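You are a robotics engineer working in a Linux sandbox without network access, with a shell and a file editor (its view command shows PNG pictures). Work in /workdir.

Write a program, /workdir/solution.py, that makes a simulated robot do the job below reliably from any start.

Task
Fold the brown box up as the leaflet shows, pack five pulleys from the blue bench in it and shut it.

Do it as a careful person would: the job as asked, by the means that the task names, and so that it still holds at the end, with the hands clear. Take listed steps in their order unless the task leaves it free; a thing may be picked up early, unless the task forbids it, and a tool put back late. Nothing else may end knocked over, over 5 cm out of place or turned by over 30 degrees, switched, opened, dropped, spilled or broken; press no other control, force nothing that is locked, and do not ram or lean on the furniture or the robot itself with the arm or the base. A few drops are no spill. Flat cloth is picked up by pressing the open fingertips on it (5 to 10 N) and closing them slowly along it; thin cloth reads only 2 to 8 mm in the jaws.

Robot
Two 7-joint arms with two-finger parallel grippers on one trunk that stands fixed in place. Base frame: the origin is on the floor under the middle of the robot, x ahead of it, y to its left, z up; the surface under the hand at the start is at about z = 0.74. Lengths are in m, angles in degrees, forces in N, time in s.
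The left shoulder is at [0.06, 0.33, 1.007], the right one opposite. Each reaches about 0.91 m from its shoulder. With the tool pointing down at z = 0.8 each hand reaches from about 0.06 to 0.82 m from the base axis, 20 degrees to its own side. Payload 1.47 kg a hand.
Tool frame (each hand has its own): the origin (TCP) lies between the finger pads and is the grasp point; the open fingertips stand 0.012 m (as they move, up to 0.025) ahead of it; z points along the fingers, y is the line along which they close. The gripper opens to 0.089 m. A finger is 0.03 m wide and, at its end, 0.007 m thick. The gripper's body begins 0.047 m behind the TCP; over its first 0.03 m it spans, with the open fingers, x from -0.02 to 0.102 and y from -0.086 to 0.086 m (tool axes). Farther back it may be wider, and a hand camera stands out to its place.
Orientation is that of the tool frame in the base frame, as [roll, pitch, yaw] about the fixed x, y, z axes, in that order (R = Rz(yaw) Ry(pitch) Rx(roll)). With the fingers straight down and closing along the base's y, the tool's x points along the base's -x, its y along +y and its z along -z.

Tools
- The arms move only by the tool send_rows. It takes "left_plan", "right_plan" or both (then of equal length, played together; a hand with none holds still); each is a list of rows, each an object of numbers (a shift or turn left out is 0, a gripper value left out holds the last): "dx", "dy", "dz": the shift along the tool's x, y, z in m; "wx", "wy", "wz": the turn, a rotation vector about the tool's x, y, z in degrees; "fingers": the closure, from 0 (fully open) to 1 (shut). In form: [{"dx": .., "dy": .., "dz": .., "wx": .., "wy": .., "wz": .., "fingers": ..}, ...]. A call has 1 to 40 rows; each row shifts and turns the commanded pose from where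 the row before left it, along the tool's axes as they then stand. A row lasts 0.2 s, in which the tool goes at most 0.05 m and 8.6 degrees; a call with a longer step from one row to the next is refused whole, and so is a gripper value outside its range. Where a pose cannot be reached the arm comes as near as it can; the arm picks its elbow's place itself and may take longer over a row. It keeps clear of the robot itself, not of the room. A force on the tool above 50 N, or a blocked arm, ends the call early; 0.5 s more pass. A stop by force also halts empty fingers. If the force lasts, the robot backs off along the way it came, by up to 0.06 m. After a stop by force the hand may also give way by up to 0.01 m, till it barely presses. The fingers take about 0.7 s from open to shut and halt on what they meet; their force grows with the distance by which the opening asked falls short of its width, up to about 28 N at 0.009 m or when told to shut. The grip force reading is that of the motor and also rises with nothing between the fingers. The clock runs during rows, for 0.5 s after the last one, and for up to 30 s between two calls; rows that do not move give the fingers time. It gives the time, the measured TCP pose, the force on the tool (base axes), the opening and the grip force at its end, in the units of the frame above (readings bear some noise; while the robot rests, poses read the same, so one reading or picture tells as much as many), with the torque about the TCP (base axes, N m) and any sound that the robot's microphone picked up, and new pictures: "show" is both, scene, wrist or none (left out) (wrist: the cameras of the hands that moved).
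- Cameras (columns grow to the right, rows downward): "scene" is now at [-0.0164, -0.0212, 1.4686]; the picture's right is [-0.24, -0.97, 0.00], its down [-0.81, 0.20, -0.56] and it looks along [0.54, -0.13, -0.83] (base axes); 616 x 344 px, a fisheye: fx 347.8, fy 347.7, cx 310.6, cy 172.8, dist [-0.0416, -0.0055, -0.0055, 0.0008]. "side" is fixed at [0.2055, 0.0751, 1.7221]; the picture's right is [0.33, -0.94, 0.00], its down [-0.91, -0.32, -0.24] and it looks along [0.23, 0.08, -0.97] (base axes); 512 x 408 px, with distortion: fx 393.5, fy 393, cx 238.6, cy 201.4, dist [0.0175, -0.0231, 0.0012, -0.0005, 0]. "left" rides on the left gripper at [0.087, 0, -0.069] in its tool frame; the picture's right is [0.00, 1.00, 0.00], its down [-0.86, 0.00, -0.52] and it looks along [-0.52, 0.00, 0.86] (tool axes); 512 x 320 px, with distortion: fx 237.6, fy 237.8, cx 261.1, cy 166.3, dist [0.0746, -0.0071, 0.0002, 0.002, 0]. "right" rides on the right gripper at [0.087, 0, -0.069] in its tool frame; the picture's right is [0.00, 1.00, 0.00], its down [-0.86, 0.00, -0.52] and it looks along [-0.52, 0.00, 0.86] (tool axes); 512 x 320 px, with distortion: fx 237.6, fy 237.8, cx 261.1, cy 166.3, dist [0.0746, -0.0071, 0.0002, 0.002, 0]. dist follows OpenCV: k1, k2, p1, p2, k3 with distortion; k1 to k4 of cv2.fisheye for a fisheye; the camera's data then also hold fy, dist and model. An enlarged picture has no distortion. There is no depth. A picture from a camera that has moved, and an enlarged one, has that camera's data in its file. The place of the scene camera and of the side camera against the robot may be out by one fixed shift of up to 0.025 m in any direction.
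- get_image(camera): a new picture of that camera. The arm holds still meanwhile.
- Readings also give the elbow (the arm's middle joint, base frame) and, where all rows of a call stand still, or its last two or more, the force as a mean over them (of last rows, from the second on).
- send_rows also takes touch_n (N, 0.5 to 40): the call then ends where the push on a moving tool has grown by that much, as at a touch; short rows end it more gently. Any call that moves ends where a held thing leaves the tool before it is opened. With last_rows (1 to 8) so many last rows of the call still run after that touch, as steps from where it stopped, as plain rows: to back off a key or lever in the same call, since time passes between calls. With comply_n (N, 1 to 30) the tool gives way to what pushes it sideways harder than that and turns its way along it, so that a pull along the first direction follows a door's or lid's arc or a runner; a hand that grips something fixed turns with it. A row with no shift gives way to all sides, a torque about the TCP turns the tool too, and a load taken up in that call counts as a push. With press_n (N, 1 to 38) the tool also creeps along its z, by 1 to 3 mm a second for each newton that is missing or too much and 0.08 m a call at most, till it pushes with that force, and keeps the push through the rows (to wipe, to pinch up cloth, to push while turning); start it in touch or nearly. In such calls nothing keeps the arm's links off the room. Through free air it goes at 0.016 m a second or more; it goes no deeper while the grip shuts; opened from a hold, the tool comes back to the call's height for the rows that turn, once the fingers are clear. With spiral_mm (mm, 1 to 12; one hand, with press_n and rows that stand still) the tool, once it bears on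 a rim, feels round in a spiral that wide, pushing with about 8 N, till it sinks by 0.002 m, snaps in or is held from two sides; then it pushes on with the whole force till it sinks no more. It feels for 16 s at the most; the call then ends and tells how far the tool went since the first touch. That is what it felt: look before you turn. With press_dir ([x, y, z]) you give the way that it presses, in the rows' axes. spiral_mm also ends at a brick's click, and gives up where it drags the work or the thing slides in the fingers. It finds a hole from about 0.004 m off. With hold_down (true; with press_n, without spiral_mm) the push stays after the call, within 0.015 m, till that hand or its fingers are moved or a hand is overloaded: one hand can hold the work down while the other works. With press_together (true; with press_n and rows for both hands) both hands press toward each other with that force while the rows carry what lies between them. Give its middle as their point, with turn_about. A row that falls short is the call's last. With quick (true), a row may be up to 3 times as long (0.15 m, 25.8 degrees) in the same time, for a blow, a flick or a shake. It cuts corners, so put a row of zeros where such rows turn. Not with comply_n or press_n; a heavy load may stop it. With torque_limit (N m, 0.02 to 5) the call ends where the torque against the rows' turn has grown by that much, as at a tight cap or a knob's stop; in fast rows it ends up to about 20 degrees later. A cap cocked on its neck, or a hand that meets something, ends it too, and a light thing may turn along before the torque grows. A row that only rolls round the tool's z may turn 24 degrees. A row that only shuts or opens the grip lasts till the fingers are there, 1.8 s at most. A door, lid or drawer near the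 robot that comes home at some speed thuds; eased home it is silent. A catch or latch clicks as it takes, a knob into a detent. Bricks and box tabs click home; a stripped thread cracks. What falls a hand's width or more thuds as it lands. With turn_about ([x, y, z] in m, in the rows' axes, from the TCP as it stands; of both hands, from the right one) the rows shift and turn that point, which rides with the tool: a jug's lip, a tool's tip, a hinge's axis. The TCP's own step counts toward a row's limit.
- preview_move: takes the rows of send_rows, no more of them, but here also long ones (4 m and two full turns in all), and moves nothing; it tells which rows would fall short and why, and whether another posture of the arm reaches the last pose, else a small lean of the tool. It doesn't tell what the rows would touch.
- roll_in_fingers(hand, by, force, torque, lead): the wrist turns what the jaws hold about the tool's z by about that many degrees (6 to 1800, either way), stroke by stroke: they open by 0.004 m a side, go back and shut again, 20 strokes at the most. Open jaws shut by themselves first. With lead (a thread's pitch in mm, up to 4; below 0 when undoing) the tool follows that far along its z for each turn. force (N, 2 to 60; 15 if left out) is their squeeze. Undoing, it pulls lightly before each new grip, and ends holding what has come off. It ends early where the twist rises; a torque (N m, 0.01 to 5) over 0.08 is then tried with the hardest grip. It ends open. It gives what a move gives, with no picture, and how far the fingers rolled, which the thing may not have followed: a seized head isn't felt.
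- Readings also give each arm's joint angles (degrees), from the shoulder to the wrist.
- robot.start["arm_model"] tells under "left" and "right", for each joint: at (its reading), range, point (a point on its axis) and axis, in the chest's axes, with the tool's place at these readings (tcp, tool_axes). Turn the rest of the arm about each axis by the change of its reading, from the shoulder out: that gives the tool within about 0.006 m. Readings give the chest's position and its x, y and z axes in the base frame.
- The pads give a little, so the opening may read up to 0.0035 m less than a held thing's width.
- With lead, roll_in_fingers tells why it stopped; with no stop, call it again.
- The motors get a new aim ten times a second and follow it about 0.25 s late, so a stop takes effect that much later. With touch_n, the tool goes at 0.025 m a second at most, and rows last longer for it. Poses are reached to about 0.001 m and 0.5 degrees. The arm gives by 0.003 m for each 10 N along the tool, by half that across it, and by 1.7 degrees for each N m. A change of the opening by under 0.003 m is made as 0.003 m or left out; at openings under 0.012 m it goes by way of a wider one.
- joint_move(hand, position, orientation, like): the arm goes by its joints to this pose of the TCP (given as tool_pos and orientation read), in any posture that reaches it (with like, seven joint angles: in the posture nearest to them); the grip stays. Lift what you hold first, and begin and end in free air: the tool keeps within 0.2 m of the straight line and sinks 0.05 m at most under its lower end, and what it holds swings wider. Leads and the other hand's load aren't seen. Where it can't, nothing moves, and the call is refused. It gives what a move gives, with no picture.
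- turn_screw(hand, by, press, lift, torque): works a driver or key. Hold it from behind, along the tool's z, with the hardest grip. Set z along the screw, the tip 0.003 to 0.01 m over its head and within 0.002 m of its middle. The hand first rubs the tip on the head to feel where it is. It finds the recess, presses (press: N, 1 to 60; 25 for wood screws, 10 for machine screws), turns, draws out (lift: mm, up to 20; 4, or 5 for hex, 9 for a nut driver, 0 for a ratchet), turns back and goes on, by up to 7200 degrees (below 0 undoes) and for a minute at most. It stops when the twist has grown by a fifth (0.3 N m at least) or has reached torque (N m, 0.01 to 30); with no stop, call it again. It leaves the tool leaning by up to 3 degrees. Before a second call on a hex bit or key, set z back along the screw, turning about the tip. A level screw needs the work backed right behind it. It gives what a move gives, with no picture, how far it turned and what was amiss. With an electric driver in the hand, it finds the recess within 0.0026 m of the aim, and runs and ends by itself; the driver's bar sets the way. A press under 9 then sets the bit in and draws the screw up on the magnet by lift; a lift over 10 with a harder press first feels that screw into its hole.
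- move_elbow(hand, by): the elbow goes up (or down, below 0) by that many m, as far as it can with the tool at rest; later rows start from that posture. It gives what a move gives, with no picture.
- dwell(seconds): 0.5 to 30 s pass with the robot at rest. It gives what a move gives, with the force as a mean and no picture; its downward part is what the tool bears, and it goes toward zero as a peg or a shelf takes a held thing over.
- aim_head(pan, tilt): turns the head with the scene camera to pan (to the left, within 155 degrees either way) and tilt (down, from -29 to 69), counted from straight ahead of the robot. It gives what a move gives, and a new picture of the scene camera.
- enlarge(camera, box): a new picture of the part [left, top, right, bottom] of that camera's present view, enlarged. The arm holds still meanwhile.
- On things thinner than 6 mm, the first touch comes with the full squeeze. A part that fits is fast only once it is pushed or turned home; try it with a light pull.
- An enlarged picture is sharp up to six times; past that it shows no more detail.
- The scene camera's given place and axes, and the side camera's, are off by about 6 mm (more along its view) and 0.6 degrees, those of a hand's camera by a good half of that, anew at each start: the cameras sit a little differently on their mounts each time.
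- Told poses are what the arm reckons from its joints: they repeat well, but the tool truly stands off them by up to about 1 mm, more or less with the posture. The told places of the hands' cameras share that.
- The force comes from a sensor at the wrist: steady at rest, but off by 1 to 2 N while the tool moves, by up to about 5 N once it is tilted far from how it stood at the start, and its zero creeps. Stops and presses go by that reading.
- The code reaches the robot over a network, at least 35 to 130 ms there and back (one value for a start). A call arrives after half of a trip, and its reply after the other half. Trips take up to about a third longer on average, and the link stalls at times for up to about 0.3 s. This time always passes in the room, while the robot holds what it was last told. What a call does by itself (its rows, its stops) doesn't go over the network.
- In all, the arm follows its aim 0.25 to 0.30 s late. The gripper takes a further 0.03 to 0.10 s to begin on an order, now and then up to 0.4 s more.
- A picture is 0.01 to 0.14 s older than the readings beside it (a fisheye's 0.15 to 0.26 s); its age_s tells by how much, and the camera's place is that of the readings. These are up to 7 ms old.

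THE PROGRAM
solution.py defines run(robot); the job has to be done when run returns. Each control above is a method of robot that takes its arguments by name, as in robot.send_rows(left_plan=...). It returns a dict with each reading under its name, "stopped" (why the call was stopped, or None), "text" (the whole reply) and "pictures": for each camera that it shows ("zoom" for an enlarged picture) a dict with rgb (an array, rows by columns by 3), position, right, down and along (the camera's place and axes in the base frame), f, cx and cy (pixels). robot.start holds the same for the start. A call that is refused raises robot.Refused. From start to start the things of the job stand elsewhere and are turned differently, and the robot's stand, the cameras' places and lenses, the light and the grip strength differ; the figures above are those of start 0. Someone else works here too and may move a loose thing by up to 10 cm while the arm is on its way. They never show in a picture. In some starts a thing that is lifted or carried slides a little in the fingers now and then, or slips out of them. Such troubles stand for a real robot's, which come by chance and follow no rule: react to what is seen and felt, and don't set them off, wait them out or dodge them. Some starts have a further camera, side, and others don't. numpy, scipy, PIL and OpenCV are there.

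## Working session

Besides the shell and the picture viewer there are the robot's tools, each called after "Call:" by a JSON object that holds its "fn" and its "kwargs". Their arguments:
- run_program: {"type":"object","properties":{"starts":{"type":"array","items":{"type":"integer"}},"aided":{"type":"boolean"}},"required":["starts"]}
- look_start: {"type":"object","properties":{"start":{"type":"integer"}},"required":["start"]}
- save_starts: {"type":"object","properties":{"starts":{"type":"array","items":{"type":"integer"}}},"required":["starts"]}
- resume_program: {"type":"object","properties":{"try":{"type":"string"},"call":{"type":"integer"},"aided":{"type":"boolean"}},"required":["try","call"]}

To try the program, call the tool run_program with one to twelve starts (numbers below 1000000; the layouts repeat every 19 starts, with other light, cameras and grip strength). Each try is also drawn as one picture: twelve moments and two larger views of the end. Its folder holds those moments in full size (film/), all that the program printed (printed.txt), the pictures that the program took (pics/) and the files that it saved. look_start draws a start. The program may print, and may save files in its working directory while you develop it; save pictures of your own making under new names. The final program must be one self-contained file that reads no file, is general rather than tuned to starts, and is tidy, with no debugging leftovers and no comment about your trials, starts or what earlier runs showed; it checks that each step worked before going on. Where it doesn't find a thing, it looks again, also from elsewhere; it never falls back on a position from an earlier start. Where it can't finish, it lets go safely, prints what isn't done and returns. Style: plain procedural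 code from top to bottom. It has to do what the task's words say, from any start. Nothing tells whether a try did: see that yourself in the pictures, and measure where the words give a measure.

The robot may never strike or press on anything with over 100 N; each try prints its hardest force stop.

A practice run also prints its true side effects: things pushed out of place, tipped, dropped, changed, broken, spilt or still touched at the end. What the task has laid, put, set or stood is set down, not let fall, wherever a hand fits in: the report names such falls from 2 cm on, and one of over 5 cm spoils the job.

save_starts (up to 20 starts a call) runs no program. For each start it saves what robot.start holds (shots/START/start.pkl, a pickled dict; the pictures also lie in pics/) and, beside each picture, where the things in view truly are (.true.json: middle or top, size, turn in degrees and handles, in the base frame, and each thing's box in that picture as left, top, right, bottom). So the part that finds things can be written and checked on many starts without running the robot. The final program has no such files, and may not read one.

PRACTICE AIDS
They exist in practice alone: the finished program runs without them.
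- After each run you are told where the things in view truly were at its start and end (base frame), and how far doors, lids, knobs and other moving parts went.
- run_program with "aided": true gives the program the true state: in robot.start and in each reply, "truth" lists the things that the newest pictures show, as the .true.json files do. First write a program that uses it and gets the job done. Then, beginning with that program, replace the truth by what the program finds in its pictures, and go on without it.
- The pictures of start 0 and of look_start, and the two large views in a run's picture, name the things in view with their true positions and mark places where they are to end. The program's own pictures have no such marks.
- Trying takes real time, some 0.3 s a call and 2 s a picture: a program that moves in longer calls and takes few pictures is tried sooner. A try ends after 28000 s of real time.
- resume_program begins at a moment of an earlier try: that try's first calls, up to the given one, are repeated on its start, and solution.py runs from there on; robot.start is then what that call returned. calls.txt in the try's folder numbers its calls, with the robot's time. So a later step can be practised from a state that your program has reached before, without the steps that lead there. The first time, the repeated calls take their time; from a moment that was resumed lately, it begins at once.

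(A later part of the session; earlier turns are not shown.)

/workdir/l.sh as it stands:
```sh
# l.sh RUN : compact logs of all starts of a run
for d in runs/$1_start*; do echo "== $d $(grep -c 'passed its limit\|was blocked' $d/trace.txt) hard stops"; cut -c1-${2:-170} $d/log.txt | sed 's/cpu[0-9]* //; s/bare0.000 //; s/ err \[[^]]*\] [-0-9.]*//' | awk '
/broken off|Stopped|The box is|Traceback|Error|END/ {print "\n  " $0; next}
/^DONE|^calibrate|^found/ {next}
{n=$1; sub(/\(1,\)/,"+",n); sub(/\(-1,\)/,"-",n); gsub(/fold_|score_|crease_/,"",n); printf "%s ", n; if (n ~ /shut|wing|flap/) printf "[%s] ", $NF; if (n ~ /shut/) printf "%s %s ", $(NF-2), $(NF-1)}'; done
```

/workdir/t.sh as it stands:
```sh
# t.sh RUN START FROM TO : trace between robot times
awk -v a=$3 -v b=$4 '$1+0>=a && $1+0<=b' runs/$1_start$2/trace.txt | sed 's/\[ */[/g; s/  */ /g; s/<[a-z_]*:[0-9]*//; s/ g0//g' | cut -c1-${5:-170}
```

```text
truly, at the start (base frame, m): brown box middle [0.5, 0.1, 0.742], turned 27.0 degrees; pulley middle [0.379, -0.123, 0.749], turned -23.0 degrees; brown box inside top [0.499, 0.102, 0.743], turned 27.0 degrees; pulley middle [0.417, -0.206, 0.749], turned 17.0 degrees; pulley middle [0.293, -0.195, 0.749], turned -74.0 degrees; pulley middle [0.319, -0.035, 0.749], turned -79.0 degrees; pulley middle [0.505, -0.21, 0.749], turned -13.0 degrees; brown box left side middle [0.396, 0.049, 0.742], turned to -0.0 degrees (shut 90.0, open 0.0); brown box left back ear middle [0.343, 0.156, 0.741], turned to 0.0 degrees (shut 90.0, open 0.0); brown box back wall middle [0.446, 0.208, 0.741], turned to 0.0 degrees (shut 90.0, open 0.0); brown box left front ear middle [0.451, -0.061, 0.742], turned to -0.0 degrees (shut 90.0, open 0.0); brown box front wall middle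 [0.554, -0.008, 0.742], turned to -0.0 degrees (shut 90.0, open 0.0); brown box left lid wing middle [0.298, 0.267, 0.741], turned to 0.0 degrees (shut 90.0, open 0.0); brown box wall top middle [0.566, -0.032, 0.742], turned to 0.0 degrees (shut 90.0, open 0.0); brown box lid middle [0.394, 0.312, 0.741], turned to 0.0 degrees (shut 90.0, open 0.0); brown box right side middle [0.603, 0.152, 0.742], turned to 0.0 degrees (shut 90.0, open 0.0)
truly, at the end (base frame, m): brown box middle [0.345, 0.12, 0.741], turned 0.0 degrees; pulley middle [0.345, 0.125, 0.752], turned -77.0 degrees; pulley middle [0.392, 0.167, 0.752], turned -3.0 degrees; pulley middle [0.297, 0.167, 0.752], turned -74.0 degrees; pulley middle [0.392, 0.083, 0.752], turned 17.0 degrees; pulley middle [0.296, 0.082, 0.752], turned -14.0 degrees; brown box wall top middle [0.345, 0.026, 0.789], turned to 92.9 degrees (shut 90.0, open 0.0); brown box right front ear middle [0.407, 0.026, 0.766], turned to 89.6 degrees (shut 90.0, open 0.0); brown box right back ear middle [0.41, 0.213, 0.766], turned to 89.4 degrees (shut 90.0, open 0.0); brown box front wall middle [0.345, 0.023, 0.766], turned to 89.4 degrees (shut 90.0, open 0.0); brown box lid flap middle [0.345, 0.035, 0.768], turned to 86.6 degrees (shut 90.0, open 0.0); brown box inner wall middle [0.345, 0.03, 0.766], turned to 86.3 degrees (shut 90.0, open 0.0); brown box back wall middle [0.345, 0.218, 0.766], turned to 87.4 degrees (shut 90.0, open 0.0); brown box left front ear middle [0.283, 0.027, 0.766], turned to 89.6 degrees (shut 90.0, open 0.0); brown box left back ear middle [0.281, 0.213, 0.766], turned to 89.4 degrees (shut 90.0, open 0.0); brown box lid middle [0.345, 0.127, 0.789], turned to 93.0 degrees (shut 90.0, open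 0.0)
truly, parts that move: brown box left side turns from 90 (shut) to 0 (open) degrees: -0 at the start, -0 to 151.9 on the way, 89.9 at the end; brown box left back ear turns from 90 (shut) to 0 (open) degrees: 0 at the start, -49 to 149.8 on the way, 89.4 at the end; brown box back wall turns from 90 (shut) to 0 (open) degrees: 0 at the start, 0 to 89 on the way, 87.4 at the end; brown box left front ear turns from 90 (shut) to 0 (open) degrees: -0 at the start, -49 to 156.1 on the way, 89.6 at the end; brown box front wall turns from 90 (shut) to 0 (open) degrees: -0 at the start, -0.1 to 90.6 on the way, 89.4 at the end; brown box left lid wing turns from 90 (shut) to 0 (open) degrees: 0 at the start, 0 to 161.3 on the way, 95 at the end; brown box wall top turns from 90 (shut) to 0 (open) degrees: 0 at the start, 0 to 97.3 on the way, 92.9 at the end; brown box lid turns from 90 (shut) to 0 (open) degrees: 0 at the start, -2.6 to 93 on the way, 93 at the end
The box is folded, packed and shut.
DONE

start 42: the program ran to its end; ended at 894 s after 493 calls; force stops 0; side effects: none; picture: runs/057_start42/film.png
truly, at the start (base frame, m): brown box middle [0.424, 0.21, 0.741], turned -1.0 degrees; pulley middle [0.277, -0.018, 0.749], turned -105.0 degrees; brown box inside top [0.424, 0.211, 0.743], turned -1.0 degrees; pulley middle [0.285, -0.103, 0.749], turned -59.0 degrees; pulley middle [0.547, -0.024, 0.749], turned 3.0 degrees; pulley middle [0.4, -0.025, 0.749], turned -40.0 degrees; pulley middle [0.471, -0.128, 0.749], turned 12.0 degrees; brown box right back ear middle [0.541, 0.328, 0.741], turned to 0.0 degrees (shut 90.0, open 0.0); leaflet middle [0.701, 0.302, 0.873], turned -78.0 degrees; brown box back wall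 middle [0.426, 0.33, 0.741], turned to -0.0 degrees (shut 90.0, open 0.0); brown box right lid wing middle [0.534, 0.447, 0.741], turned to 0.0 degrees (shut 90.0, open 0.0); brown box lid middle [0.428, 0.446, 0.741], turned to 0.0 degrees (shut 90.0, open 0.0); brown box right side middle [0.54, 0.208, 0.741], turned to 0.0 degrees (shut 90.0, open 0.0); brown box left back ear middle [0.31, 0.332, 0.741], turned to 0.0 degrees (shut 90.0, open 0.0); brown box left lid wing middle [0.322, 0.451, 0.741], turned to 0.0 degrees (shut 90.0, open 0.0); brown box lid flap middle [0.429, 0.557, 0.741], turned to 0.0 degrees (shut 90.0, open 0.0)
truly, at the end (base frame, m): brown box middle [0.342, 0.117, 0.741], turned 0.0 degrees; pulley middle [0.293, 0.163, 0.752], turned -26.0 degrees; brown box inside top [0.342, 0.119, 0.743], turned 0.0 degrees; pulley middle [0.293, 0.08, 0.752], turned 0.0 degrees; pulley middle [0.343, 0.123, 0.752], turned 3.0 degrees; pulley middle [0.39, 0.163, 0.752], turned -59.0 degrees; pulley middle [0.389, 0.079, 0.752], turned 12.0 degrees; brown box wall top middle [0.342, 0.024, 0.789], turned to 92.0 degrees (shut 90.0, open 0.0); brown box right front ear middle [0.404, 0.024, 0.766], turned to 89.6 degrees (shut 90.0, open 0.0); brown box right back ear middle [0.408, 0.211, 0.766], turned to 89.4 degrees (shut 90.0, open 0.0); brown box front wall middle [0.342, 0.021, 0.766], turned to 89.4 degrees (shut 90.0, open 0.0); brown box lid flap middle [0.342, 0.032, 0.768], turned to 86.5 degrees (shut 90.0, open 0.0); brown box inner wall middle [0.342, 0.028, 0.766], turned to 87.1 degrees (shut 90.0, open 0.0); brown box back wall middle [0.343, 0.215, 0.766], turned to 87.4 degrees (shut 90.0, open 0.0); brown box left front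 ear middle [0.28, 0.024, 0.765], turned to 89.6 degrees (shut 90.0, open 0.0); brown box left back ear middle [0.278, 0.211, 0.765], turned to 89.4 degrees (shut 90.0, open 0.0)
truly, parts that move: brown box right back ear turns from 90 (shut) to 0 (open) degrees: 0 at the start, -27.9 to 153.6 on the way, 89.4 at the end; brown box back wall turns from 90 (shut) to 0 (open) degrees: -0 at the start, -0 to 89.6 on the way, 87.4 at the end; brown box right lid wing turns from 90 (shut) to 0 (open) degrees: 0 at the start, -0.1 to 161.1 on the way, 95 at the end; brown box lid turns from 90 (shut) to 0 (open) degrees: 0 at the start, -2.3 to 84.7 on the way, 84.7 at the end; brown box right side turns from 90 (shut) to 0 (open) degrees: 0 at the start, -0.1 to 146.6 on the way, 89.4 at the end; brown box left back ear turns from 90 (shut) to 0 (open) degrees: 0 at the start, -28 to 153.9 on the way, 89.4 at the end; brown box left lid wing turns from 90 (shut) to 0 (open) degrees: 0 at the start, 0 to 161 on the way, 94.6 at the end; brown box lid flap turns from 90 (shut) to 0 (open) degrees: 0 at the start, -4.5 to 100.5 on the way, 86.5 at the end
The box is folded, packed and shut.
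DONE

start 43: the program ran to its end; ended at 940 s after 498 calls; force stops 0; side effects: none; picture: runs/057_start43/film.png
truly, at the start (base frame, m): brown box middle [0.516, 0.236, 0.741], turned 8.0 degrees; pulley middle [0.511, -0.056, 0.749], turned -33.0 degrees; brown box inside top [0.516, 0.238, 0.743], turned 8.0 degrees; pulley middle [0.63, -0.045, 0.749], turned -23.0 degrees; pulley middle [0.403, -0.162, 0.749], turned -40.0 degrees; pulley middle [0.595, -0.16, 0.749], turned -51.0 degrees; pulley middle [0.412, -0.067, 0.749], turned -58.0 degrees; brown box left side middle [0.402, 0.22, 0.741], turned to 0.0 degrees (shut 90.0, open 0.0); brown box inner wall middle [0.541, 0.063, 0.741], turned to 0.0 degrees (shut 90.0, open 0.0); brown box left front ear middle [0.419, 0.099, 0.741], turned to -0.0 degrees (shut 90.0, open 0.0); brown box left back ear middle [0.385, 0.339, 0.741], turned to 0.0 degrees (shut 90.0, open 0.0); brown box wall top middle [0.537, 0.09, 0.741], turned to -0.0 degrees (shut 90.0, open 0.0); brown box front wall middle [0.533, 0.117, 0.741], turned to -0.0 degrees (shut 90.0, open 0.0); brown box back wall middle [0.499, 0.356, 0.741], turned to -0.0 degrees (shut 90.0, open 0.0); brown box right side middle [0.631, 0.253, 0.741], turned to 0.0 degrees (shut 90.0, open 0.0); brown box right front ear middle [0.648, 0.132, 0.741], turned to -0.0 degrees (shut 90.0, open 0.0)
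truly, at the end (base frame, m): brown box middle [0.452, 0.122, 0.741], turned 1.0 degrees; pulley middle [0.452, 0.126, 0.752], turned -82.0 degrees; brown box inside top [0.452, 0.124, 0.743], turned 1.0 degrees; pulley middle [0.5, 0.084, 0.752], turned -53.0 degrees; pulley middle [0.403, 0.084, 0.752], turned -57.0 degrees; pulley middle [0.499, 0.169, 0.752], turned -50.0 degrees; pulley middle [0.403, 0.168, 0.752], turned -59.0 degrees; brown box wall top middle [0.453, 0.029, 0.789], turned to 90.9 degrees (shut 90.0, open 0.0); brown box right front ear middle [0.516, 0.03, 0.766], turned to 89.6 degrees (shut 90.0, open 0.0); brown box right back ear middle [0.516, 0.217, 0.766], turned to 89.4 degrees (shut 90.0, open 0.0); brown box front wall middle [0.453, 0.026, 0.766], turned to 89.4 degrees (shut 90.0, open 0.0); brown box lid flap middle [0.453, 0.037, 0.768], turned to 86.5 degrees (shut 90.0, open 0.0); brown box inner wall middle [0.453, 0.033, 0.766], turned to 88.3 degrees (shut 90.0, open 0.0); brown box back wall middle [0.451, 0.22, 0.766], turned to 87.4 degrees (shut 90.0, open 0.0); brown box left front ear middle [0.391, 0.028, 0.765], turned to 89.6 degrees (shut 90.0, open 0.0); brown box left back ear middle [0.387, 0.215, 0.765], turned to 89.4 degrees (shut 90.0, open 0.0)
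truly, parts that move: brown box left side turns from 90 (shut) to 0 (open) degrees: 0 at the start, 0 to 146.9 on the way, 90.2 at the end; brown box inner wall turns from 90 (shut) to 0 (open) degrees: 0 at the start, 0 to 109.9 on the way, 88.3 at the end; brown box left front ear turns from 90 (shut) to 0 (open) degrees: -0 at the start, -28.5 to 152.8 on the way, 89.6 at the end; brown box left back ear turns from 90 (shut) to 0 (open) degrees: 0 at the start, -28.5 to 154.4 on the way, 89.4 at the end; brown box wall top turns from 90 (shut) to 0 (open) degrees: -0 at the start, -0 to 97.2 on the way, 90.9 at the end; brown box front wall turns from 90 (shut) to 0 (open) degrees: -0 at the start, -0.2 to 90.6 on the way, 89.4 at the end; brown box back wall turns from 90 (shut) to 0 (open) degrees: -0 at the start, -0 to 89.4 on the way, 87.4 at the end; brown box right side turns from 90 (shut) to 0 (open) degrees: 0 at the start, -0.1 to 146.6 on the way, 89.3 at the end
The box is folded, packed and shut.
DONE

start 47: the program ran to its end; ended at 280 s after 175 calls; force stops 0; side effects: none; picture: runs/057_start47/film.png
truly, at the start (base frame, m): brown box middle [0.494, 0.332, 0.741], turned -33.0 degrees; pulley middle [0.418, -0.083, 0.749], turned -64.0 degrees; brown box inside top [0.495, 0.334, 0.743], turned -33.0 degrees; pulley middle [0.5, 0.044, 0.749], turned -42.0 degrees; pulley middle [0.591, -0.047, 0.749], turned -4.0 degrees; pulley middle [0.508, -0.101, 0.749], turned -32.0 degrees; pulley middle [0.392, 0.065, 0.749], turned -96.0 degrees; brown box left front ear middle [0.33, 0.293, 0.741], turned to -0.0 degrees (shut 90.0, open 0.0); brown box front wall middle [0.428, 0.231, 0.741], turned to -0.0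 degrees (shut 90.0, open 0.0); brown box wall top middle [0.413, 0.208, 0.741], turned to -0.0 degrees (shut 90.0, open 0.0); brown box inner wall middle [0.398, 0.186, 0.741], turned to 0.0 degrees (shut 90.0, open 0.0); brown box left side middle [0.397, 0.396, 0.741], turned to 0.0 degrees (shut 90.0, open 0.0); brown box right front ear middle [0.523, 0.167, 0.741], turned to -0.0 degrees (shut 90.0, open 0.0); brown box right side middle [0.591, 0.269, 0.741], turned to 0.0 degrees (shut 90.0, open 0.0); brown box left back ear middle [0.463, 0.496, 0.741], turned to 0.0 degrees (shut 90.0, open 0.0); brown box back wall middle [0.56, 0.433, 0.741], turned to -0.0 degrees (shut 90.0, open 0.0)
truly, at the end (base frame, m): brown box middle [0.451, 0.18, 0.742], turned 0.0 degrees; pulley middle [0.363, -0.144, 0.749], turned -97.0 degrees; brown box inside top [0.451, 0.182, 0.743], turned 0.0 degrees; pulley middle [0.589, -0.129, 0.749], turned -83.0 degrees; pulley middle [0.524, -0.184, 0.749], turned 15.0 degrees; pulley middle [0.508, -0.101, 0.749], turned -32.0 degrees; pulley middle [0.418, -0.083, 0.749], turned -64.0 degrees; brown box right lid wing middle [0.557, 0.419, 0.742], turned to 0.2 degrees (shut 90.0, open 0.0); brown box lid middle [0.451, 0.416, 0.741], turned to -0.0 degrees (shut 90.0, open 0.0); brown box inner wall middle [0.45, 0.005, 0.742], turned to -0.0 degrees (shut 90.0, open 0.0); brown box right back ear middle [0.567, 0.3, 0.742], turned to 1.1 degrees (shut 90.0, open 0.0); brown box back wall middle [0.451, 0.301, 0.742], turned to 0.0 degrees (shut 90.0, open 0.0); brown box wall top middle [0.45, 0.032, 0.742], turned to 0.1 degrees (shut 90.0, open 0.0); brown box right front ear middle [0.566, 0.057, 0.742], turned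 to 0.0 degrees (shut 90.0, open 0.0); brown box front wall middle [0.451, 0.059, 0.741], turned to -0.0 degrees (shut 90.0, open 0.0); brown box lid flap middle [0.452, 0.527, 0.742], turned to 0.0 degrees (shut 90.0, open 0.0)
truly, parts that move: brown box left front ear turns from 90 (shut) to 0 (open) degrees: -0 at the start, -0 to -0 on the way, -0 at the end; brown box front wall turns from 90 (shut) to 0 (open) degrees: -0 at the start, -0 to -0 on the way, -0 at the end; brown box wall top turns from 90 (shut) to 0 (open) degrees: -0 at the start, -0 to 0.1 on the way, 0.1 at the end; brown box inner wall turns from 90 (shut) to 0 (open) degrees: 0 at the start, 0 to 0 on the way, -0 at the end; brown box left side turns from 90 (shut) to 0 (open) degrees: 0 at the start, 0 to 0.2 on the way, 0.2 at the end; brown box right front ear turns from 90 (shut) to 0 (open) degrees: -0 at the start, -0 to -0 on the way, 0 at the end; brown box right side turns from 90 (shut) to 0 (open) degrees: 0 at the start, -0.1 to 0 on the way, -0 at the end; brown box left back ear turns from 90 (shut) to 0 (open) degrees: 0 at the start, 0 to 0 on the way, 0 at the end
Stopped: score_far_side did not work. Not done: fold sides, fold ears, fold front wall, fold lid, pack pulleys, shut box.
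DONE

start 50: the program ran to its end; ended at 862 s after 466 calls; force stops 0; side effects: none; picture: runs/057_start50/film.png
truly, at the start (base frame, m): brown box middle [0.373, 0.191, 0.741], turned -4.0 degrees; pulley middle [0.488, -0.07, 0.749], turned 21.0 degrees; brown box inside top [0.373, 0.193, 0.743], turned -4.0 degrees; pulley middle [0.316, -0.077, 0.749], turned -90.0 degrees; pulley middle [0.3, -0.163, 0.749], turned -88.0 degrees; pulley middle [0.388, -0.082, 0.749], turned -20.0 degrees; pulley middle [0.425, -0.161, 0.749], turned 19.0 degrees; leaflet middle [0.725, 0.239, 0.873], turned -93.0 degrees; brown box right side middle [0.488, 0.183, 0.741], turned to 0.0 degrees (shut 90.0, open 0.0); brown box right back ear middle [0.496, 0.303, 0.741], turned to 0.0 degrees (shut 90.0, open 0.0); brown box right front ear middle [0.48, 0.061, 0.741], turned to -0.0 degrees (shut 90.0, open 0.0); brown box back wall middle [0.38, 0.312, 0.741], turned to -0.0 degrees (shut 90.0, open 0.0); brown box right lid wing middle [0.494, 0.423, 0.741], turned to 0.0 degrees (shut 90.0, open 0.0); brown box front wall middle [0.365, 0.07, 0.741], turned to -0.0 degrees (shut 90.0, open 0.0); brown box lid middle [0.388, 0.427, 0.741], turned to 0.0 degrees (shut 90.0, open 0.0); brown box wall top middle [0.363, 0.043, 0.741], turned to -0.0 degrees (shut 90.0, open 0.0)
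truly, at the end (base frame, m): brown box middle [0.355, 0.122, 0.741], turned 0.0 degrees; pulley middle [0.404, 0.17, 0.752], turned 20.0 degrees; brown box inside top [0.355, 0.124, 0.743], turned 0.0 degrees; pulley middle [0.307, 0.085, 0.752], turned -49.0 degrees; pulley middle [0.354, 0.128, 0.752], turned 0.0 degrees; pulley middle [0.304, 0.169, 0.752], turned 18.0 degrees; pulley middle [0.403, 0.085, 0.752], turned -88.0 degrees; brown box wall top middle [0.355, 0.029, 0.789], turned to 92.2 degrees (shut 90.0, open 0.0); brown box right front ear middle [0.417, 0.029, 0.766], turned to 89.6 degrees (shut 90.0, open 0.0); brown box right back ear middle [0.42, 0.216, 0.766], turned to 89.4 degrees (shut 90.0, open 0.0); brown box front wall middle [0.355, 0.025, 0.766], turned to 89.4 degrees (shut 90.0, open 0.0); brown box lid flap middle [0.355, 0.037, 0.768], turned to 86.6 degrees (shut 90.0, open 0.0); brown box inner wall middle [0.355, 0.033, 0.766], turned to 86.9 degrees (shut 90.0, open 0.0); brown box back wall middle [0.355, 0.22, 0.766], turned to 87.4 degrees (shut 90.0, open 0.0); brown box left front ear middle [0.293, 0.029, 0.765], turned to 89.6 degrees (shut 90.0, open 0.0); brown box left back ear middle [0.291, 0.216, 0.765], turned to 89.4 degrees (shut 90.0, open 0.0)
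truly, parts that move: brown box right side turns from 90 (shut) to 0 (open) degrees: 0 at the start, -0.1 to 146.6 on the way, 89.5 at the end; brown box right back ear turns from 90 (shut) to 0 (open) degrees: 0 at the start, -27.9 to 151.5 on the way, 89.4 at the end; brown box right front ear turns from 90 (shut) to 0 (open) degrees: -0 at the start, -27.9 to 154.9 on the way, 89.6 at the end; brown box back wall turns from 90 (shut) to 0 (open) degrees: -0 at the start, -0 to 89.4 on the way, 87.4 at the end; brown box right lid wing turns from 90 (shut) to 0 (open) degrees: 0 at the start, 0 to 156.9 on the way, 92.4 at the end; brown box front wall turns from 90 (shut) to 0 (open) degrees: -0 at the start, -0.1 to 90.6 on the way, 89.4 at the end; brown box lid turns from 90 (shut) to 0 (open) degrees: 0 at the start, -3.8 to 85.7 on the way, 85.7 at the end; brown box wall top turns from 90 (shut) to 0 (open) degrees: -0 at the start, -0 to 97.2 on the way, 92.2 at the end
The box is folded, packed and shut.
DONE

start 54: the program ran to its end; ended at 921 s after 475 calls; force stops 0; side effects: none; picture: runs/057_start54/film.png
truly, at the start (base frame, m): brown box middle [0.386, 0.248, 0.741], turned 10.0 degrees; pulley middle [0.542, 0.046, 0.749], turned -10.0 degrees; brown box inside top [0.386, 0.25, 0.743], turned 10.0 degrees; pulley middle [0.486, -0.115, 0.749], turned -36.0 degrees; pulley middle [0.275, -0.011, 0.749], turned -90.0 degrees; pulley middle [0.308, -0.155, 0.749], turned -40.0 degrees; pulley middle [0.359, -0.018, 0.749], turned -53.0 degrees; brown box back wall middle [0.364, 0.367, 0.741], turned to -0.0 degrees (shut 90.0, open 0.0); brown box left side middle [0.272, 0.227, 0.741], turned to 0.0 degrees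 (shut 90.0, open 0.0); brown box right side middle [0.5, 0.269, 0.741], turned to 0.0 degrees (shut 90.0, open 0.0); brown box left back ear middle [0.251, 0.346, 0.741], turned to 0.0 degrees (shut 90.0, open 0.0); brown box inner wall middle [0.418, 0.076, 0.741], turned to 0.0 degrees (shut 90.0, open 0.0); brown box right back ear middle [0.478, 0.387, 0.741], turned to 0.0 degrees (shut 90.0, open 0.0); brown box front wall middle [0.408, 0.129, 0.741], turned to -0.0 degrees (shut 90.0, open 0.0); brown box wall top middle [0.413, 0.103, 0.741], turned to -0.0 degrees (shut 90.0, open 0.0); brown box left front ear middle [0.294, 0.107, 0.741], turned to -0.0 degrees (shut 90.0, open 0.0)
truly, at the end (base frame, m): brown box middle [0.353, 0.119, 0.741], turned 1.0 degrees; pulley middle [0.352, 0.122, 0.752], turned -11.0 degrees; brown box inside top [0.353, 0.12, 0.743], turned 1.0 degrees; pulley middle [0.401, 0.166, 0.752], turned -7.0 degrees; pulley middle [0.307, 0.081, 0.752], turned -34.0 degrees; pulley middle [0.305, 0.165, 0.752], turned -34.0 degrees; pulley middle [0.401, 0.083, 0.752], turned -40.0 degrees; brown box wall top middle [0.355, 0.025, 0.789], turned to 92.9 degrees (shut 90.0, open 0.0); brown box right front ear middle [0.418, 0.027, 0.766], turned to 89.6 degrees (shut 90.0, open 0.0); brown box right back ear middle [0.416, 0.214, 0.766], turned to 89.4 degrees (shut 90.0, open 0.0); brown box front wall middle [0.356, 0.022, 0.766], turned to 89.4 degrees (shut 90.0, open 0.0); brown box lid flap middle [0.355, 0.033, 0.768], turned to 86.6 degrees (shut 90.0, open 0.0); brown box inner wall middle [0.355, 0.029, 0.766], turned to 86.2 degrees (shut 90.0, open 0.0); brown box back wall middle [0.351, 0.216, 0.766], turned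 to 87.4 degrees (shut 90.0, open 0.0); brown box left front ear middle [0.293, 0.024, 0.765], turned to 89.6 degrees (shut 90.0, open 0.0); leaflet middle [0.676, 0.397, 0.873], turned -90.0 degrees
truly, parts that move: brown box back wall turns from 90 (shut) to 0 (open) degrees: -0 at the start, -0 to 89.8 on the way, 87.4 at the end; brown box left side turns from 90 (shut) to 0 (open) degrees: 0 at the start, 0 to 148.2 on the way, 90.3 at the end; brown box right side turns from 90 (shut) to 0 (open) degrees: 0 at the start, -0.1 to 146.8 on the way, 89.6 at the end; brown box left back ear turns from 90 (shut) to 0 (open) degrees: 0 at the start, -34 to 152.9 on the way, 89.4 at the end; brown box inner wall turns from 90 (shut) to 0 (open) degrees: 0 at the start, 0 to 107.2 on the way, 86.2 at the end; brown box right back ear turns from 90 (shut) to 0 (open) degrees: 0 at the start, -27.9 to 150.8 on the way, 89.4 at the end; brown box front wall turns from 90 (shut) to 0 (open) degrees: -0 at the start, -0.3 to 90.6 on the way, 89.4 at the end; brown box wall top turns from 90 (shut) to 0 (open) degrees: -0 at the start, -0 to 97.3 on the way, 92.9 at the end
The box is folded, packed and shut.
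DONE
```

```bash
cd /workdir; sh l.sh 057
```

```text
== runs/057_start30 2 hard stops
make_ready make_ready far_side side- side+ back_ear+ back_ear- front_ear+ front_ear- front_wall roll_front_wall seat_tabs make_ready back_wall raise_lid wing+ [fwg=96/92] wing- [nwg=95/94] flap [fwg=96/92] 
  pack was broken off: stopped in row 1 (right hand): the force on the tool passed its limit at 50 N (the readings are from after the stop); the commanded pose is now the m
pack_pulleys pack_pulleys pack_pulleys shut_lid [fl=86/87] bw=88/87 lid=89/93 
  The box is folded, packed and shut.
== runs/057_start32 0 hard stops
make_ready make_ready make_ready far_side side- side+ back_ear+ back_ear- front_ear+ front_ear- front_wall roll_front_wall seat_tabs make_ready back_wall raise_lid wing+ [fwg=96/93] wing- [nwg=94/93] flap [fwg=95/93] pack_pulleys shut_lid [fl=86/87] bw=87/88 lid=91/93 
  The box is folded, packed and shut.
== runs/057_start33 0 hard stops
make_ready make_ready make_ready far_side side- side+ back_ear+ back_ear- front_ear+ front_ear- front_wall roll_front_wall seat_tabs make_ready back_wall raise_lid wing+ [fwg=97/94] wing- [nwg=97/95] flap [fwg=96/94] pack_pulleys shut_lid [fl=86/86] bw=87/87 lid=91/93 
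  The box is folded, packed and shut.
== runs/057_start34 0 hard stops
make_ready make_ready make_ready far_side side- side+ back_ear+ back_ear- front_ear+ front_ear- front_wall roll_front_wall seat_tabs make_ready back_wall raise_lid wing+ [fwg=96/92] wing- [nwg=96/94] flap [fwg=96/92] pack_pulleys shut_lid [fl=86/86] bw=87/87 lid=91/93 
  The box is folded, packed and shut.
== runs/057_start37 0 hard stops
make_ready make_ready make_ready far_side far_side make_ready far_side far_side make_ready side- side+ back_ear+ back_ear- front_ear+ front_ear- front_wall roll_front_wall seat_tabs make_ready back_wall raise_lid wing+ [fwg=96/93] wing- [nwg=97/94] flap [fwg=96/93] pack_pulleys shut_lid [fl=86/87] bw=87/87 lid=91 
  The box is folded, packed and shut.
== runs/057_start38 0 hard stops
make_ready make_ready make_ready far_side side- side+ back_ear+ back_ear- front_ear+ front_ear- front_wall roll_front_wall seat_tabs make_ready back_wall raise_lid wing+ [fwg=95/92] wing- [nwg=94/94] flap [fwg=95/92] pack_pulleys shut_lid [fl=86/86] bw=88/87 lid=90/93 
  The box is folded, packed and shut.
== runs/057_start40 0 hard stops
make_ready make_ready make_ready make_ready far_side side- side+ back_ear+ back_ear- front_ear+ front_ear- front_wall roll_front_wall seat_tabs make_ready back_wall raise_lid wing+ [fwg=96/92] wing- [nwg=95/95] flap [fwg=95/92] pack_pulleys shut_lid [fl=86/87] bw=86/87 lid=92/93 
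  The box is folded, packed and shut.
== runs/057_start42 0 hard stops
make_ready make_ready make_ready far_side side- side+ back_ear+ back_ear- front_ear+ front_ear- front_wall roll_front_wall seat_tabs make_ready back_wall raise_lid wing+ [fwg=98/95] wing- [nwg=96/95] flap [fwg=97/95] pack_pulleys shut_lid [fl=86/86] bw=87/87 lid=91 
  The box is folded, packed and shut.
== runs/057_start43 0 hard stops
make_ready make_ready make_ready far_side side- side+ back_ear+ back_ear- front_ear+ front_ear- front_wall roll_front_wall seat_tabs make_ready back_wall raise_lid wing+ [fwg=97/94] wing- [nwg=97/95] flap [fwg=96/94] pack_pulleys shut_lid [fl=86/86] bw=88/87 lid=91 
  The box is folded, packed and shut.
== runs/057_start47 0 hard stops
make_ready make_ready make_ready far_side far_side make_ready far_side far_side 
  Stopped: score_far_side did not work. Not done: fold sides, fold ears, fold front wall, fold lid, pack pulleys, shut box.
== runs/057_start50 0 hard stops
make_ready make_ready far_side side- side+ back_ear+ back_ear- front_ear+ front_ear- front_wall roll_front_wall seat_tabs make_ready back_wall raise_lid wing+ [fwg=96/92] wing- [nwg=95/95] flap [fwg=96/92] pack_pulleys shut_lid [fl=86/87] bw=86/87 lid=92 
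  The box is folded, packed and shut.
== runs/057_start54 0 hard stops
make_ready make_ready far_side side- side+ back_ear+ back_ear- front_ear+ front_ear- front_wall roll_front_wall seat_tabs make_ready back_wall raise_lid wing+ [fwg=97/94] wing- [nwg=95/95] flap [fwg=96/94] pack_pulleys shut_lid [fl=86/87] bw=87/87 lid=91 
  The box is folded, packed and shut.
```

```bash
cd /workdir; for s in 47 37; do grep -m9 "calibrated\|far_side\|make_ready" runs/057_start$s/log.txt | sed 's/cpu[0-9]* bare[0-9.]* //' | cut -c1-120; done; for s in 47 37 32; do echo == $s; grep "score_far_side:" runs/057_start$s/trace.txt | sed 's/\[ */[/g; s/  */ /g; s/ g0//g; s/score_far_side//' | cut -c1-150 | head -13 | tail -8; done
```

```text
make_ready t65 box [494. 334.] -33.0 err [0.8 2.9] -0.0
make_ready t90 box [446. 199.] -4.9 err [0.5 2.8] 0.1
calibrated 0.324 t99 box [445. 196.] -4.7 err [-0.5 -0.6] 0.3
make_ready t121 box [446. 182.] -0.5 err [-0.5 -0.6] 0.5
score_far_side t154 box [449. 182.] -0.4 err [-0.7 -0.7] -0.4 fs=0/-0
score_far_side t187 box [452. 182.] -0.3 err [-0.8 -0.9] -0.3 fs=0/-0
make_ready t210 box [444. 180.] -0.3 err [-0.1 -0.7] -0.3
score_far_side t244 box [447. 180.] -0.2 err [-0.2 -0.8] -0.2 fs=0/-0
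score_far_side t276 box [450. 179.] -0.0 err [-0.8 -0.4] -0.0 fs=1/-0
make_ready t81 box [590. 267.] 21.4 err [-3.   0.5] -0.6
make_ready t107 box [505. 186.] 3.6 err [-2.6  0.8] -0.4
calibrated 0.368 t116 box [507. 185.] 3.9 err [-0.1 -0.3] -0.1
make_ready t140 box [494. 180.] 0.3 err [-0.1 -0.4] 0.3
score_far_side t173 box [498. 180.] 0.4 err [-0.6 -0.9] 0.4 fs=1/-0
score_far_side t208 box [501. 179.] 0.7 err [-0.6 -0.5] -0.3 fs=1/-0
make_ready t232 box [493. 180.] -0.1 err [-0.1 -0.6] -0.1
score_far_side t267 box [496. 179.] 0.1 err [-0.1 -0.5] 0.1 fs=1/-0
score_far_side t300 box [501. 179.] 0.4 err [-0.   0.1] 0.4 fs=15/5
== 47
139.0 :808<tried:1131 l [122.6 57.2 5.6] F[-1.3 -0.5 34.8] r [-88.5 -44.7 -1.9] F[-0.2 0.4 0.6] g89 
142.4 :809<tried:1131 l [122.6 57.2 5.6] F[-1.4 -0.6 34.9] r [-1.1 -43.5 180.8] F[0.1 0.3 0.4] g89 
145.0 hold:224<:810 l [122.6 57.2 5.6] F[-1.3 -0.6 34.8] r [-0.1 -43.7 180.2] F[-0. 0.5 0.5] g89 
147.9 :811<tried:1131 l [122.6 57.2 5.6] F[-1. -0.8 34.5] r [-98.6 -44.3 -6.7] F[-0.1 0.4 0.6] g89 
157.8 pin:588<:806 l [119.6 57.4 78.4] F[0. -0.6 -0.3] r [86.1 -198.7 256.5] F[0.1 0.4 0.4] 
161.2 pin:591<:806 l [119.8 57.5 9.9] F[-0.1 -0.6 0. ] r [86. -198.6 256.5] F[0.2 0.4 0.5] 
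163.7 pin:594<:806 l [123.1 57.5 5.4] F[1.2 -1.1 28.7] r [85.2 -199.3 256.3] F[0.3 0.4 0.6] 
167.6 :807<tried:1131 l [123.2 57.4 5.3] F[-2. -0.9 35.7] r [-99.6 -45. 74. ] F[0.1 0.5 0.7] g89 
== 37
158.5 :808<tried:1131 l [124.6 56.4 6.2] F[-1.1 -1.5 35.5] r [-88.8 -44.7 -2.2] F[-0.4 0.5 -0.4] g89 
161.9 :809<tried:1131 l [124.6 56.4 6.2] F[-1.4 -1.6 36. ] r [-0.2 -44.1 180.6] F[-0.3 0.4 -0.4] g89 
164.5 hold:224<:810 l [124.6 56.4 6.2] F[-1.3 -1.4 35.8] r [-0.1 -44.2 180.7] F[-0.2 0.3 -0.2] g89 
167.4 :811<tried:1131 l [124.6 56.4 6.2] F[-1.1 -1.5 35.5] r [-99.2 -44.1 -7.2] F[-0.4 0.3 -0.4] g89 
177.6 pin:588<:806 l [120. 57.3 79.5] F[-0.2 0. 0.1] r [67.2 -201.3 255.7] F[-0.4 0.2 -0.2] 
181.2 pin:591<:806 l [119.1 57.1 8.5] F[-0.3 0. 0. ] r [67.2 -201.4 255.7] F[-0.2 0.4 -0.3] 
183.8 pin:594<:806 l [123.7 56.9 6.1] F[1.9 -0.5 28.6] r [66.6 -201.7 256.2] F[-0.5 0.3 -0.3] 
187.9 :807<tried:1131 l [123.8 56.9 6. ] F[-2.4 -0.6 34.8] r [-99.7 -43.4 73.1] F[0.5 0.8 -0.8] g89 
== 32
116.0 pin:591<:806 l [120. 57. 9.5] F[1. 0. -1.1] r [74.4 -200.2 256.4] F[-0.4 0.4 0.1] 
118.7 pin:594<:806 l [124. 56.9 5.9] F[1.3 0. 28.9] r [74.1 -200.5 256.6] F[-0.4 0.5 0. ] 
122.9 :807<tried:1131 l [124. 56.8 5.8] F[-2. -0.2 35.4] r [-100.1 -45.2 73.2] F[0.2 -0.1 0.1] g89 
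127.4 :807<tried:1131 l [124. 56.8 5.8] F[-2.1 0.2 35.7] r [-97.9 -43. -6.1] F[-0.2 0.4 0.2] g89 
128.5 :808<tried:1131 l [124.1 56.8 5.8] F[-2. 0.3 35.6] r [-87.1 -42.6 -1.5] F[-0.3 0.1 0. ] g89 
131.2 :809<tried:1131 l [124.3 56.7 6. ] F[-1.5 -0. 35.3] r [-0.8 -42.5 181.8] F[-3.2 -0.7 -0.4] g89 
133.8 hold:224<:810 l [124.3 56.7 6. ] F[-1.3 -0. 35.1] r [-0.7 -42.5 181.8] F[-3.1 -0.5 -0.1] g89 
136.6 :811<tried:1131 l [124.3 56.7 5.8] F[-1.4 -0.1 35.3] r [-97.9 -43.6 -6.1] F[-0. 0.4 0.3] g89 
```

```bash
cd /workdir && grep -n "passed its limit" runs/057_start30/trace.txt | cut -c1-20; n=$(grep -n -m1 "passed its limit" runs/057_start30/trace.txt | cut -d: -f1); sed -n "$((n-14)),$((n+32))p" runs/057_start30/trace.txt | sed 's/\[ */[/g; s/  */ /g; s/<[a-z_]*:[0-9]*//; s/ l \[[^]]*\] F\[[^]]*\] g[0-9]*//' | cut -c1-190
```

```text
382:736.6 pick_pulle
383:pack was broken 
713.3 pick_pulley:653 r [21.6 -234.1 84.7] F[0.9 0.9 0. ] g75 
pulleys 3 [[0.482, -0.108], [0.422, -0.252], [0.518, -0.207]] [[2.0, -1.0], [2.0, -0.0], [2.0, -0.0]]
714.8 pick_pulley:658 r [22.3 -235.8 35. ] F[1.1 0.5 0.2] g75 
716.7 pick_pulley:659 r [22.5 -235.6 1.4] F[1. 0.3 0.4] g75 
718.0 pick_pulley:660 r [22.8 -235.8 0.9] F[0.7 0.5 0.6] g50 
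720.6 put_pulley:669 r [49.8 45.5 64.6] F[0.7 0.5 -0.4] g50 
724.0 put_pulley:672 r [49.4 45.4 8.3] F[0.9 0.5 -0.3] g50 
726.0 put_pulley:673 r [49.7 45.6 3.8] F[0.8 0.5 0.5] g50 stopped in row 7 (right hand): the force on the tool changed by as much as was asked; the commanded pose now lies on the row's line,
726.9 put_pulley:676 r [49.7 45.5 3.7] F[1.1 0.7 0.2] g60 
728.7 lift_hand:212 r [48.8 45.6 83.6] F[0.8 0.4 0.2] g60 
731.8 pick_pulley:653 r [-79. -299.3 86.6] F[0.9 0.5 0.4] g75 
pulleys 2 [[0.38, -0.175], [0.421, -0.252]] [[1.0, -2.0], [1.0, -0.0]]
732.9 pick_pulley:658 r [-81.5 -300.2 35.9] F[0.7 0.5 0.3] g75 
735.6 pick_pulley:659 r [-81.2 -302. 2. ] F[0.9 0.6 0.3] g75 
736.6 pick_pulley:660 r [-81. -301.8 1.4] F[0.5 0.8 0.3] g49 stopped in row 1 (right hand): the force on the tool passed its limit at 50 N (the readings are from after the stop); the command
pack was broken off: stopped in row 1 (right hand): the force on the tool passed its limit at 50 N (the readings are from after the stop); the commanded pose is now the measured one
738.7 back_off:634 r [-81.1 -302. 1.4] F[0.8 0.5 0.2] g49 
740.1 back_off:634 r [-81.6 -302.3 51.6] F[0.6 0.3 -0.3] g49 
742.3 watch:554 r [83.7 -200.8 256.4] F[0.6 0.7 -0.3] g49 
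pack_pulleys cpu0 bare0.000 t742 box [455. 126.] 0.8 err [0.8 -1.9] -0.2
pulleys 4 [[0.422, -0.253], [0.455, 0.13], [0.503, 0.173], [0.518, -0.208]] [[2.0, -1.0], [0.0, -1.0], [1.0, -0.0], [2.0, -1.0]]
pulleys 4 [[0.422, -0.253], [0.455, 0.13], [0.503, 0.173], [0.518, -0.208]] [[2.0, -1.0], [0.0, -1.0], [1.0, -0.0], [2.0, -1.0]]
745.2 pack:1011 r [83.9 -200.9 256.2] F[0.7 0.7 0. ] g49 
746.8 pick_pulley:653 r [56. -333.7 85. ] F[0.9 0.9 0.4] g75 heard: thud, thud 
pulleys 2 [[0.517, -0.208], [0.421, -0.253]] [[1.0, -1.0], [1.0, -1.0]]
747.9 pick_pulley:658 r [56.6 -335.6 36.1] F[0.7 0.4 0.3] g75 
749.8 pick_pulley:659 r [56.7 -335.3 2.2] F[0.9 0.6 0.1] g75 
751.1 pick_pulley:660 r [56.2 -335.6 0.8] F[1. 0.6 0.1] g49 
753.9 put_pulley:669 r [-47.3 45.5 65.8] F[1.2 0.3 -0.3] g49 
757.2 put_pulley:672 r [-46.8 45.9 9.8] F[0.7 0.6 -0.3] g49 
759.4 put_pulley:673 r [-47.1 45.8 3.8] F[0.5 0.7 0.4] g49 stopped in row 8 (right hand): the force on the tool changed by as much as was asked; the commanded pose now lies on the row's line
760.4 put_pulley:676 r [-47.1 45.8 3.8] F[0.8 0.5 0.2] g60 
761.4 lift_hand:212 r [-47.8 45.9 83.7] F[0.5 0.6 -0.3] g60 
764.1 pick_pulley:653 r [-38.4 -378.6 87.6] F[0.8 0.5 -0.1] g75 
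pulleys 1 [[0.421, -0.253]] [[1.0, -1.0]]
765.2 pick_pulley:658 r [-39.8 -378.2 35.6] F[0.9 0.4 0.2] g75 
767.1 pick_pulley:659 r [-39. -378. 1.4] F[0.7 0.6 0.3] g75 
768.4 pick_pulley:660 r [-39.2 -377.9 1.2] F[0.6 0.5 0. ] g49 
771.1 put_pulley:669 r [49. -37.3 65.1] F[0.9 0.6 -0.5] g49 
774.5 put_pulley:672 r [49. -37.5 9.5] F[0.8 0.7 -0.7] g49 
776.6 put_pulley:673 r [49. -37.5 3.9] F[0.7 1. 0.5] g49 stopped in row 8 (right hand): the force on the tool changed by as much as was asked; the commanded pose now lies on the row's line, 
777.6 put_pulley:676 r [49. -37.5 3.8] F[0.5 0.6 0.2] g60 
778.6 lift_hand:212 r [48. -37.8 83.5] F[0.5 0.4 -0.5] g60 
781.3 watch:554 r [84.9 -200.6 256.9] F[0.7 0.8 0. ] g0 
pack_pulleys cpu0 bare0.000 t781 box [455. 125.] 0.8 err [0.6 -2.2] -0.2
pulleys 5 [[0.503, 0.173], [0.549, -0.064], [0.503, 0.09], [0.406, 0.171], [0.455, 0.13]] [[1.0, -0.0], [1.0, -2.0], [1.0, -1.0], [0.0, -1.0], [0.0, -1.0]]
pulleys 5 [[0.503, 0.173], [0.549, -0.064], [0.503, 0.09], [0.406, 0.171], [0.455, 0.13]] [[1.0, -0.0], [1.0, -2.0], [1.0, -1.0], [0.0, -1.0], [0.0, -1.0]]
```

```bash
cd /workdir && grep -n "move(hand, \[pad(start, 0.003)\]\|pad(a, np.interp(a, \[90" solution.py | cut -c1-40; for s in 30 32 33 34 37 38 40 42 43 50 54; do L=$(grep -n "move(hand, \[pad(start, 0.003)\]" solution.py | cut -d: -f1); echo -n "$s: "; grep " score_far_side:809" runs/057_start$s/trace.txt | tail -1 | sed 's/\[ */[/g; s/  */ /g; s/.* r \[[^]]*\] F/top F/; s/ g89//' | tr '\n' ' '; grep " fold_side:$L<" runs/057_start$s/trace.txt | head -1 | sed 's/\[ */[/g; s/  */ /g; s/.*<tried:[0-9]* l \(\[[^]]*\]\).* r /near l\1 r/; s/ g89//' | tr '\n' ' ';  grep "fold_side(-1" runs/057_start$s/log.txt | sed 's/.*box/box/; s/ nfe.*//'; done; grep -n "score_far_side\|" runs/057_start47/calls.txt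 | sed -n '95,102p' | cut -c1-90
```

```text
829:    move(hand, [pad(start, 0.003)], 
830:    move(hand, [pad(a, np.interp(a, 
30: top F[-3.4 -1.2 -0.1]  near l[1.3 58.2 7.3] r[-90.2 -33.7 -1.1] F[-0.4 -0.2 -0.3]  box [449. 179.] 0.4 err [-0.1 -1.4] 0.4 ns=85/86
32: top F[-3.2 -0.7 -0.4]  near l[2.7 57.2 7.3] r[-89.7 -33. -1.3] F[-0.4 0.5 0.4]  box [499. 179.] 0.1 err [ 0. -0.] 0.1 ns=85/85
33: top F[-4. -1.8 -0.9]  near l[1.3 57.7 7.7] r[-90.3 -33.3 -0.8] F[-1.4 -0.9 -0.4]  box [448. 181.] 0.4 err [0.2 1.9] 0.4 ns=85/86
34: top F[-2.6 -1.4 0.2]  near l[1.4 58. 7.4] r[-90.3 -34. -1.9] F[0.4 -0. 0.7]  box [449. 181.] 0.3 err [0.3 0. ] 0.3 ns=86/86
37: top F[-3.6 -0.6 -0.5]  near l[1.7 57.6 7.6] r[-89.6 -33.5 -1.6] F[-0.2 0.3 -0.3]  box [495. 180.] 0.0 err [-0.   0.3] 0.0 ns=84/85
38: top F[-3. -0.4 -0.4]  near l[1.2 57.5 7.3] r[-91.2 -32.4 -0.6] F[-2.6 0.3 -0.5]  box [397. 181.] 0.2 err [0.6 0.7] 0.2 ns=86/87
40: top F[-3.3 -1.5 0.6]  near l[2.5 58.1 7.7] r[-90.2 -33.4 -1.9] F[-2.5 -1.4 -0.3]  box [343. 180.] 0.8 err [0.5 2.8] -0.2 ns=86/88
42: top F[-3.2 -1.9 -0.7]  near l[1.2 57.6 7.4] r[-89.6 -33.3 -1. ] F[-0.5 -0.2 -0.3]  box [342. 179.] 0.1 err [-0.2  0.8] 0.1 ns=85/86
43: top F[-3.8 -1. 0.1]  near l[2. 58.4 7.5] r[-89.5 -32.6 -0.9] F[-2.4 -0.8 -0.6]  box [449. 179.] 0.7 err [-0.9 -1.1] -0.3 ns=83/86
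50: top F[-2.6 0.3 -1.5]  near l[0.9 57.4 7.8] r[-91.2 -33.6 -1.1] F[-2.6 -0.2 -0.4]  box [349. 182.] -0.5 err [0.8 2.2] -0.5 ns=87/87
54: top F[-3. -1.3 -0.7]  near l[1.5 57.9 7.5] r[-90.9 -33.2 -0.9] F[-0.7 0.2 -0.8]  box [348. 184.] 2.1 err [1.  0.8] 0.1 ns=86/87
95:95 138.0 s send_rows
96:96 139.0 s send_rows
97:97 142.4 s send_rows
98:98 145.0 s dwell
99:99 147.9 s send_rows
100:100 149.2 s send_rows
101:101 153.8 s send_rows
102:102 153.8 s get_image
```

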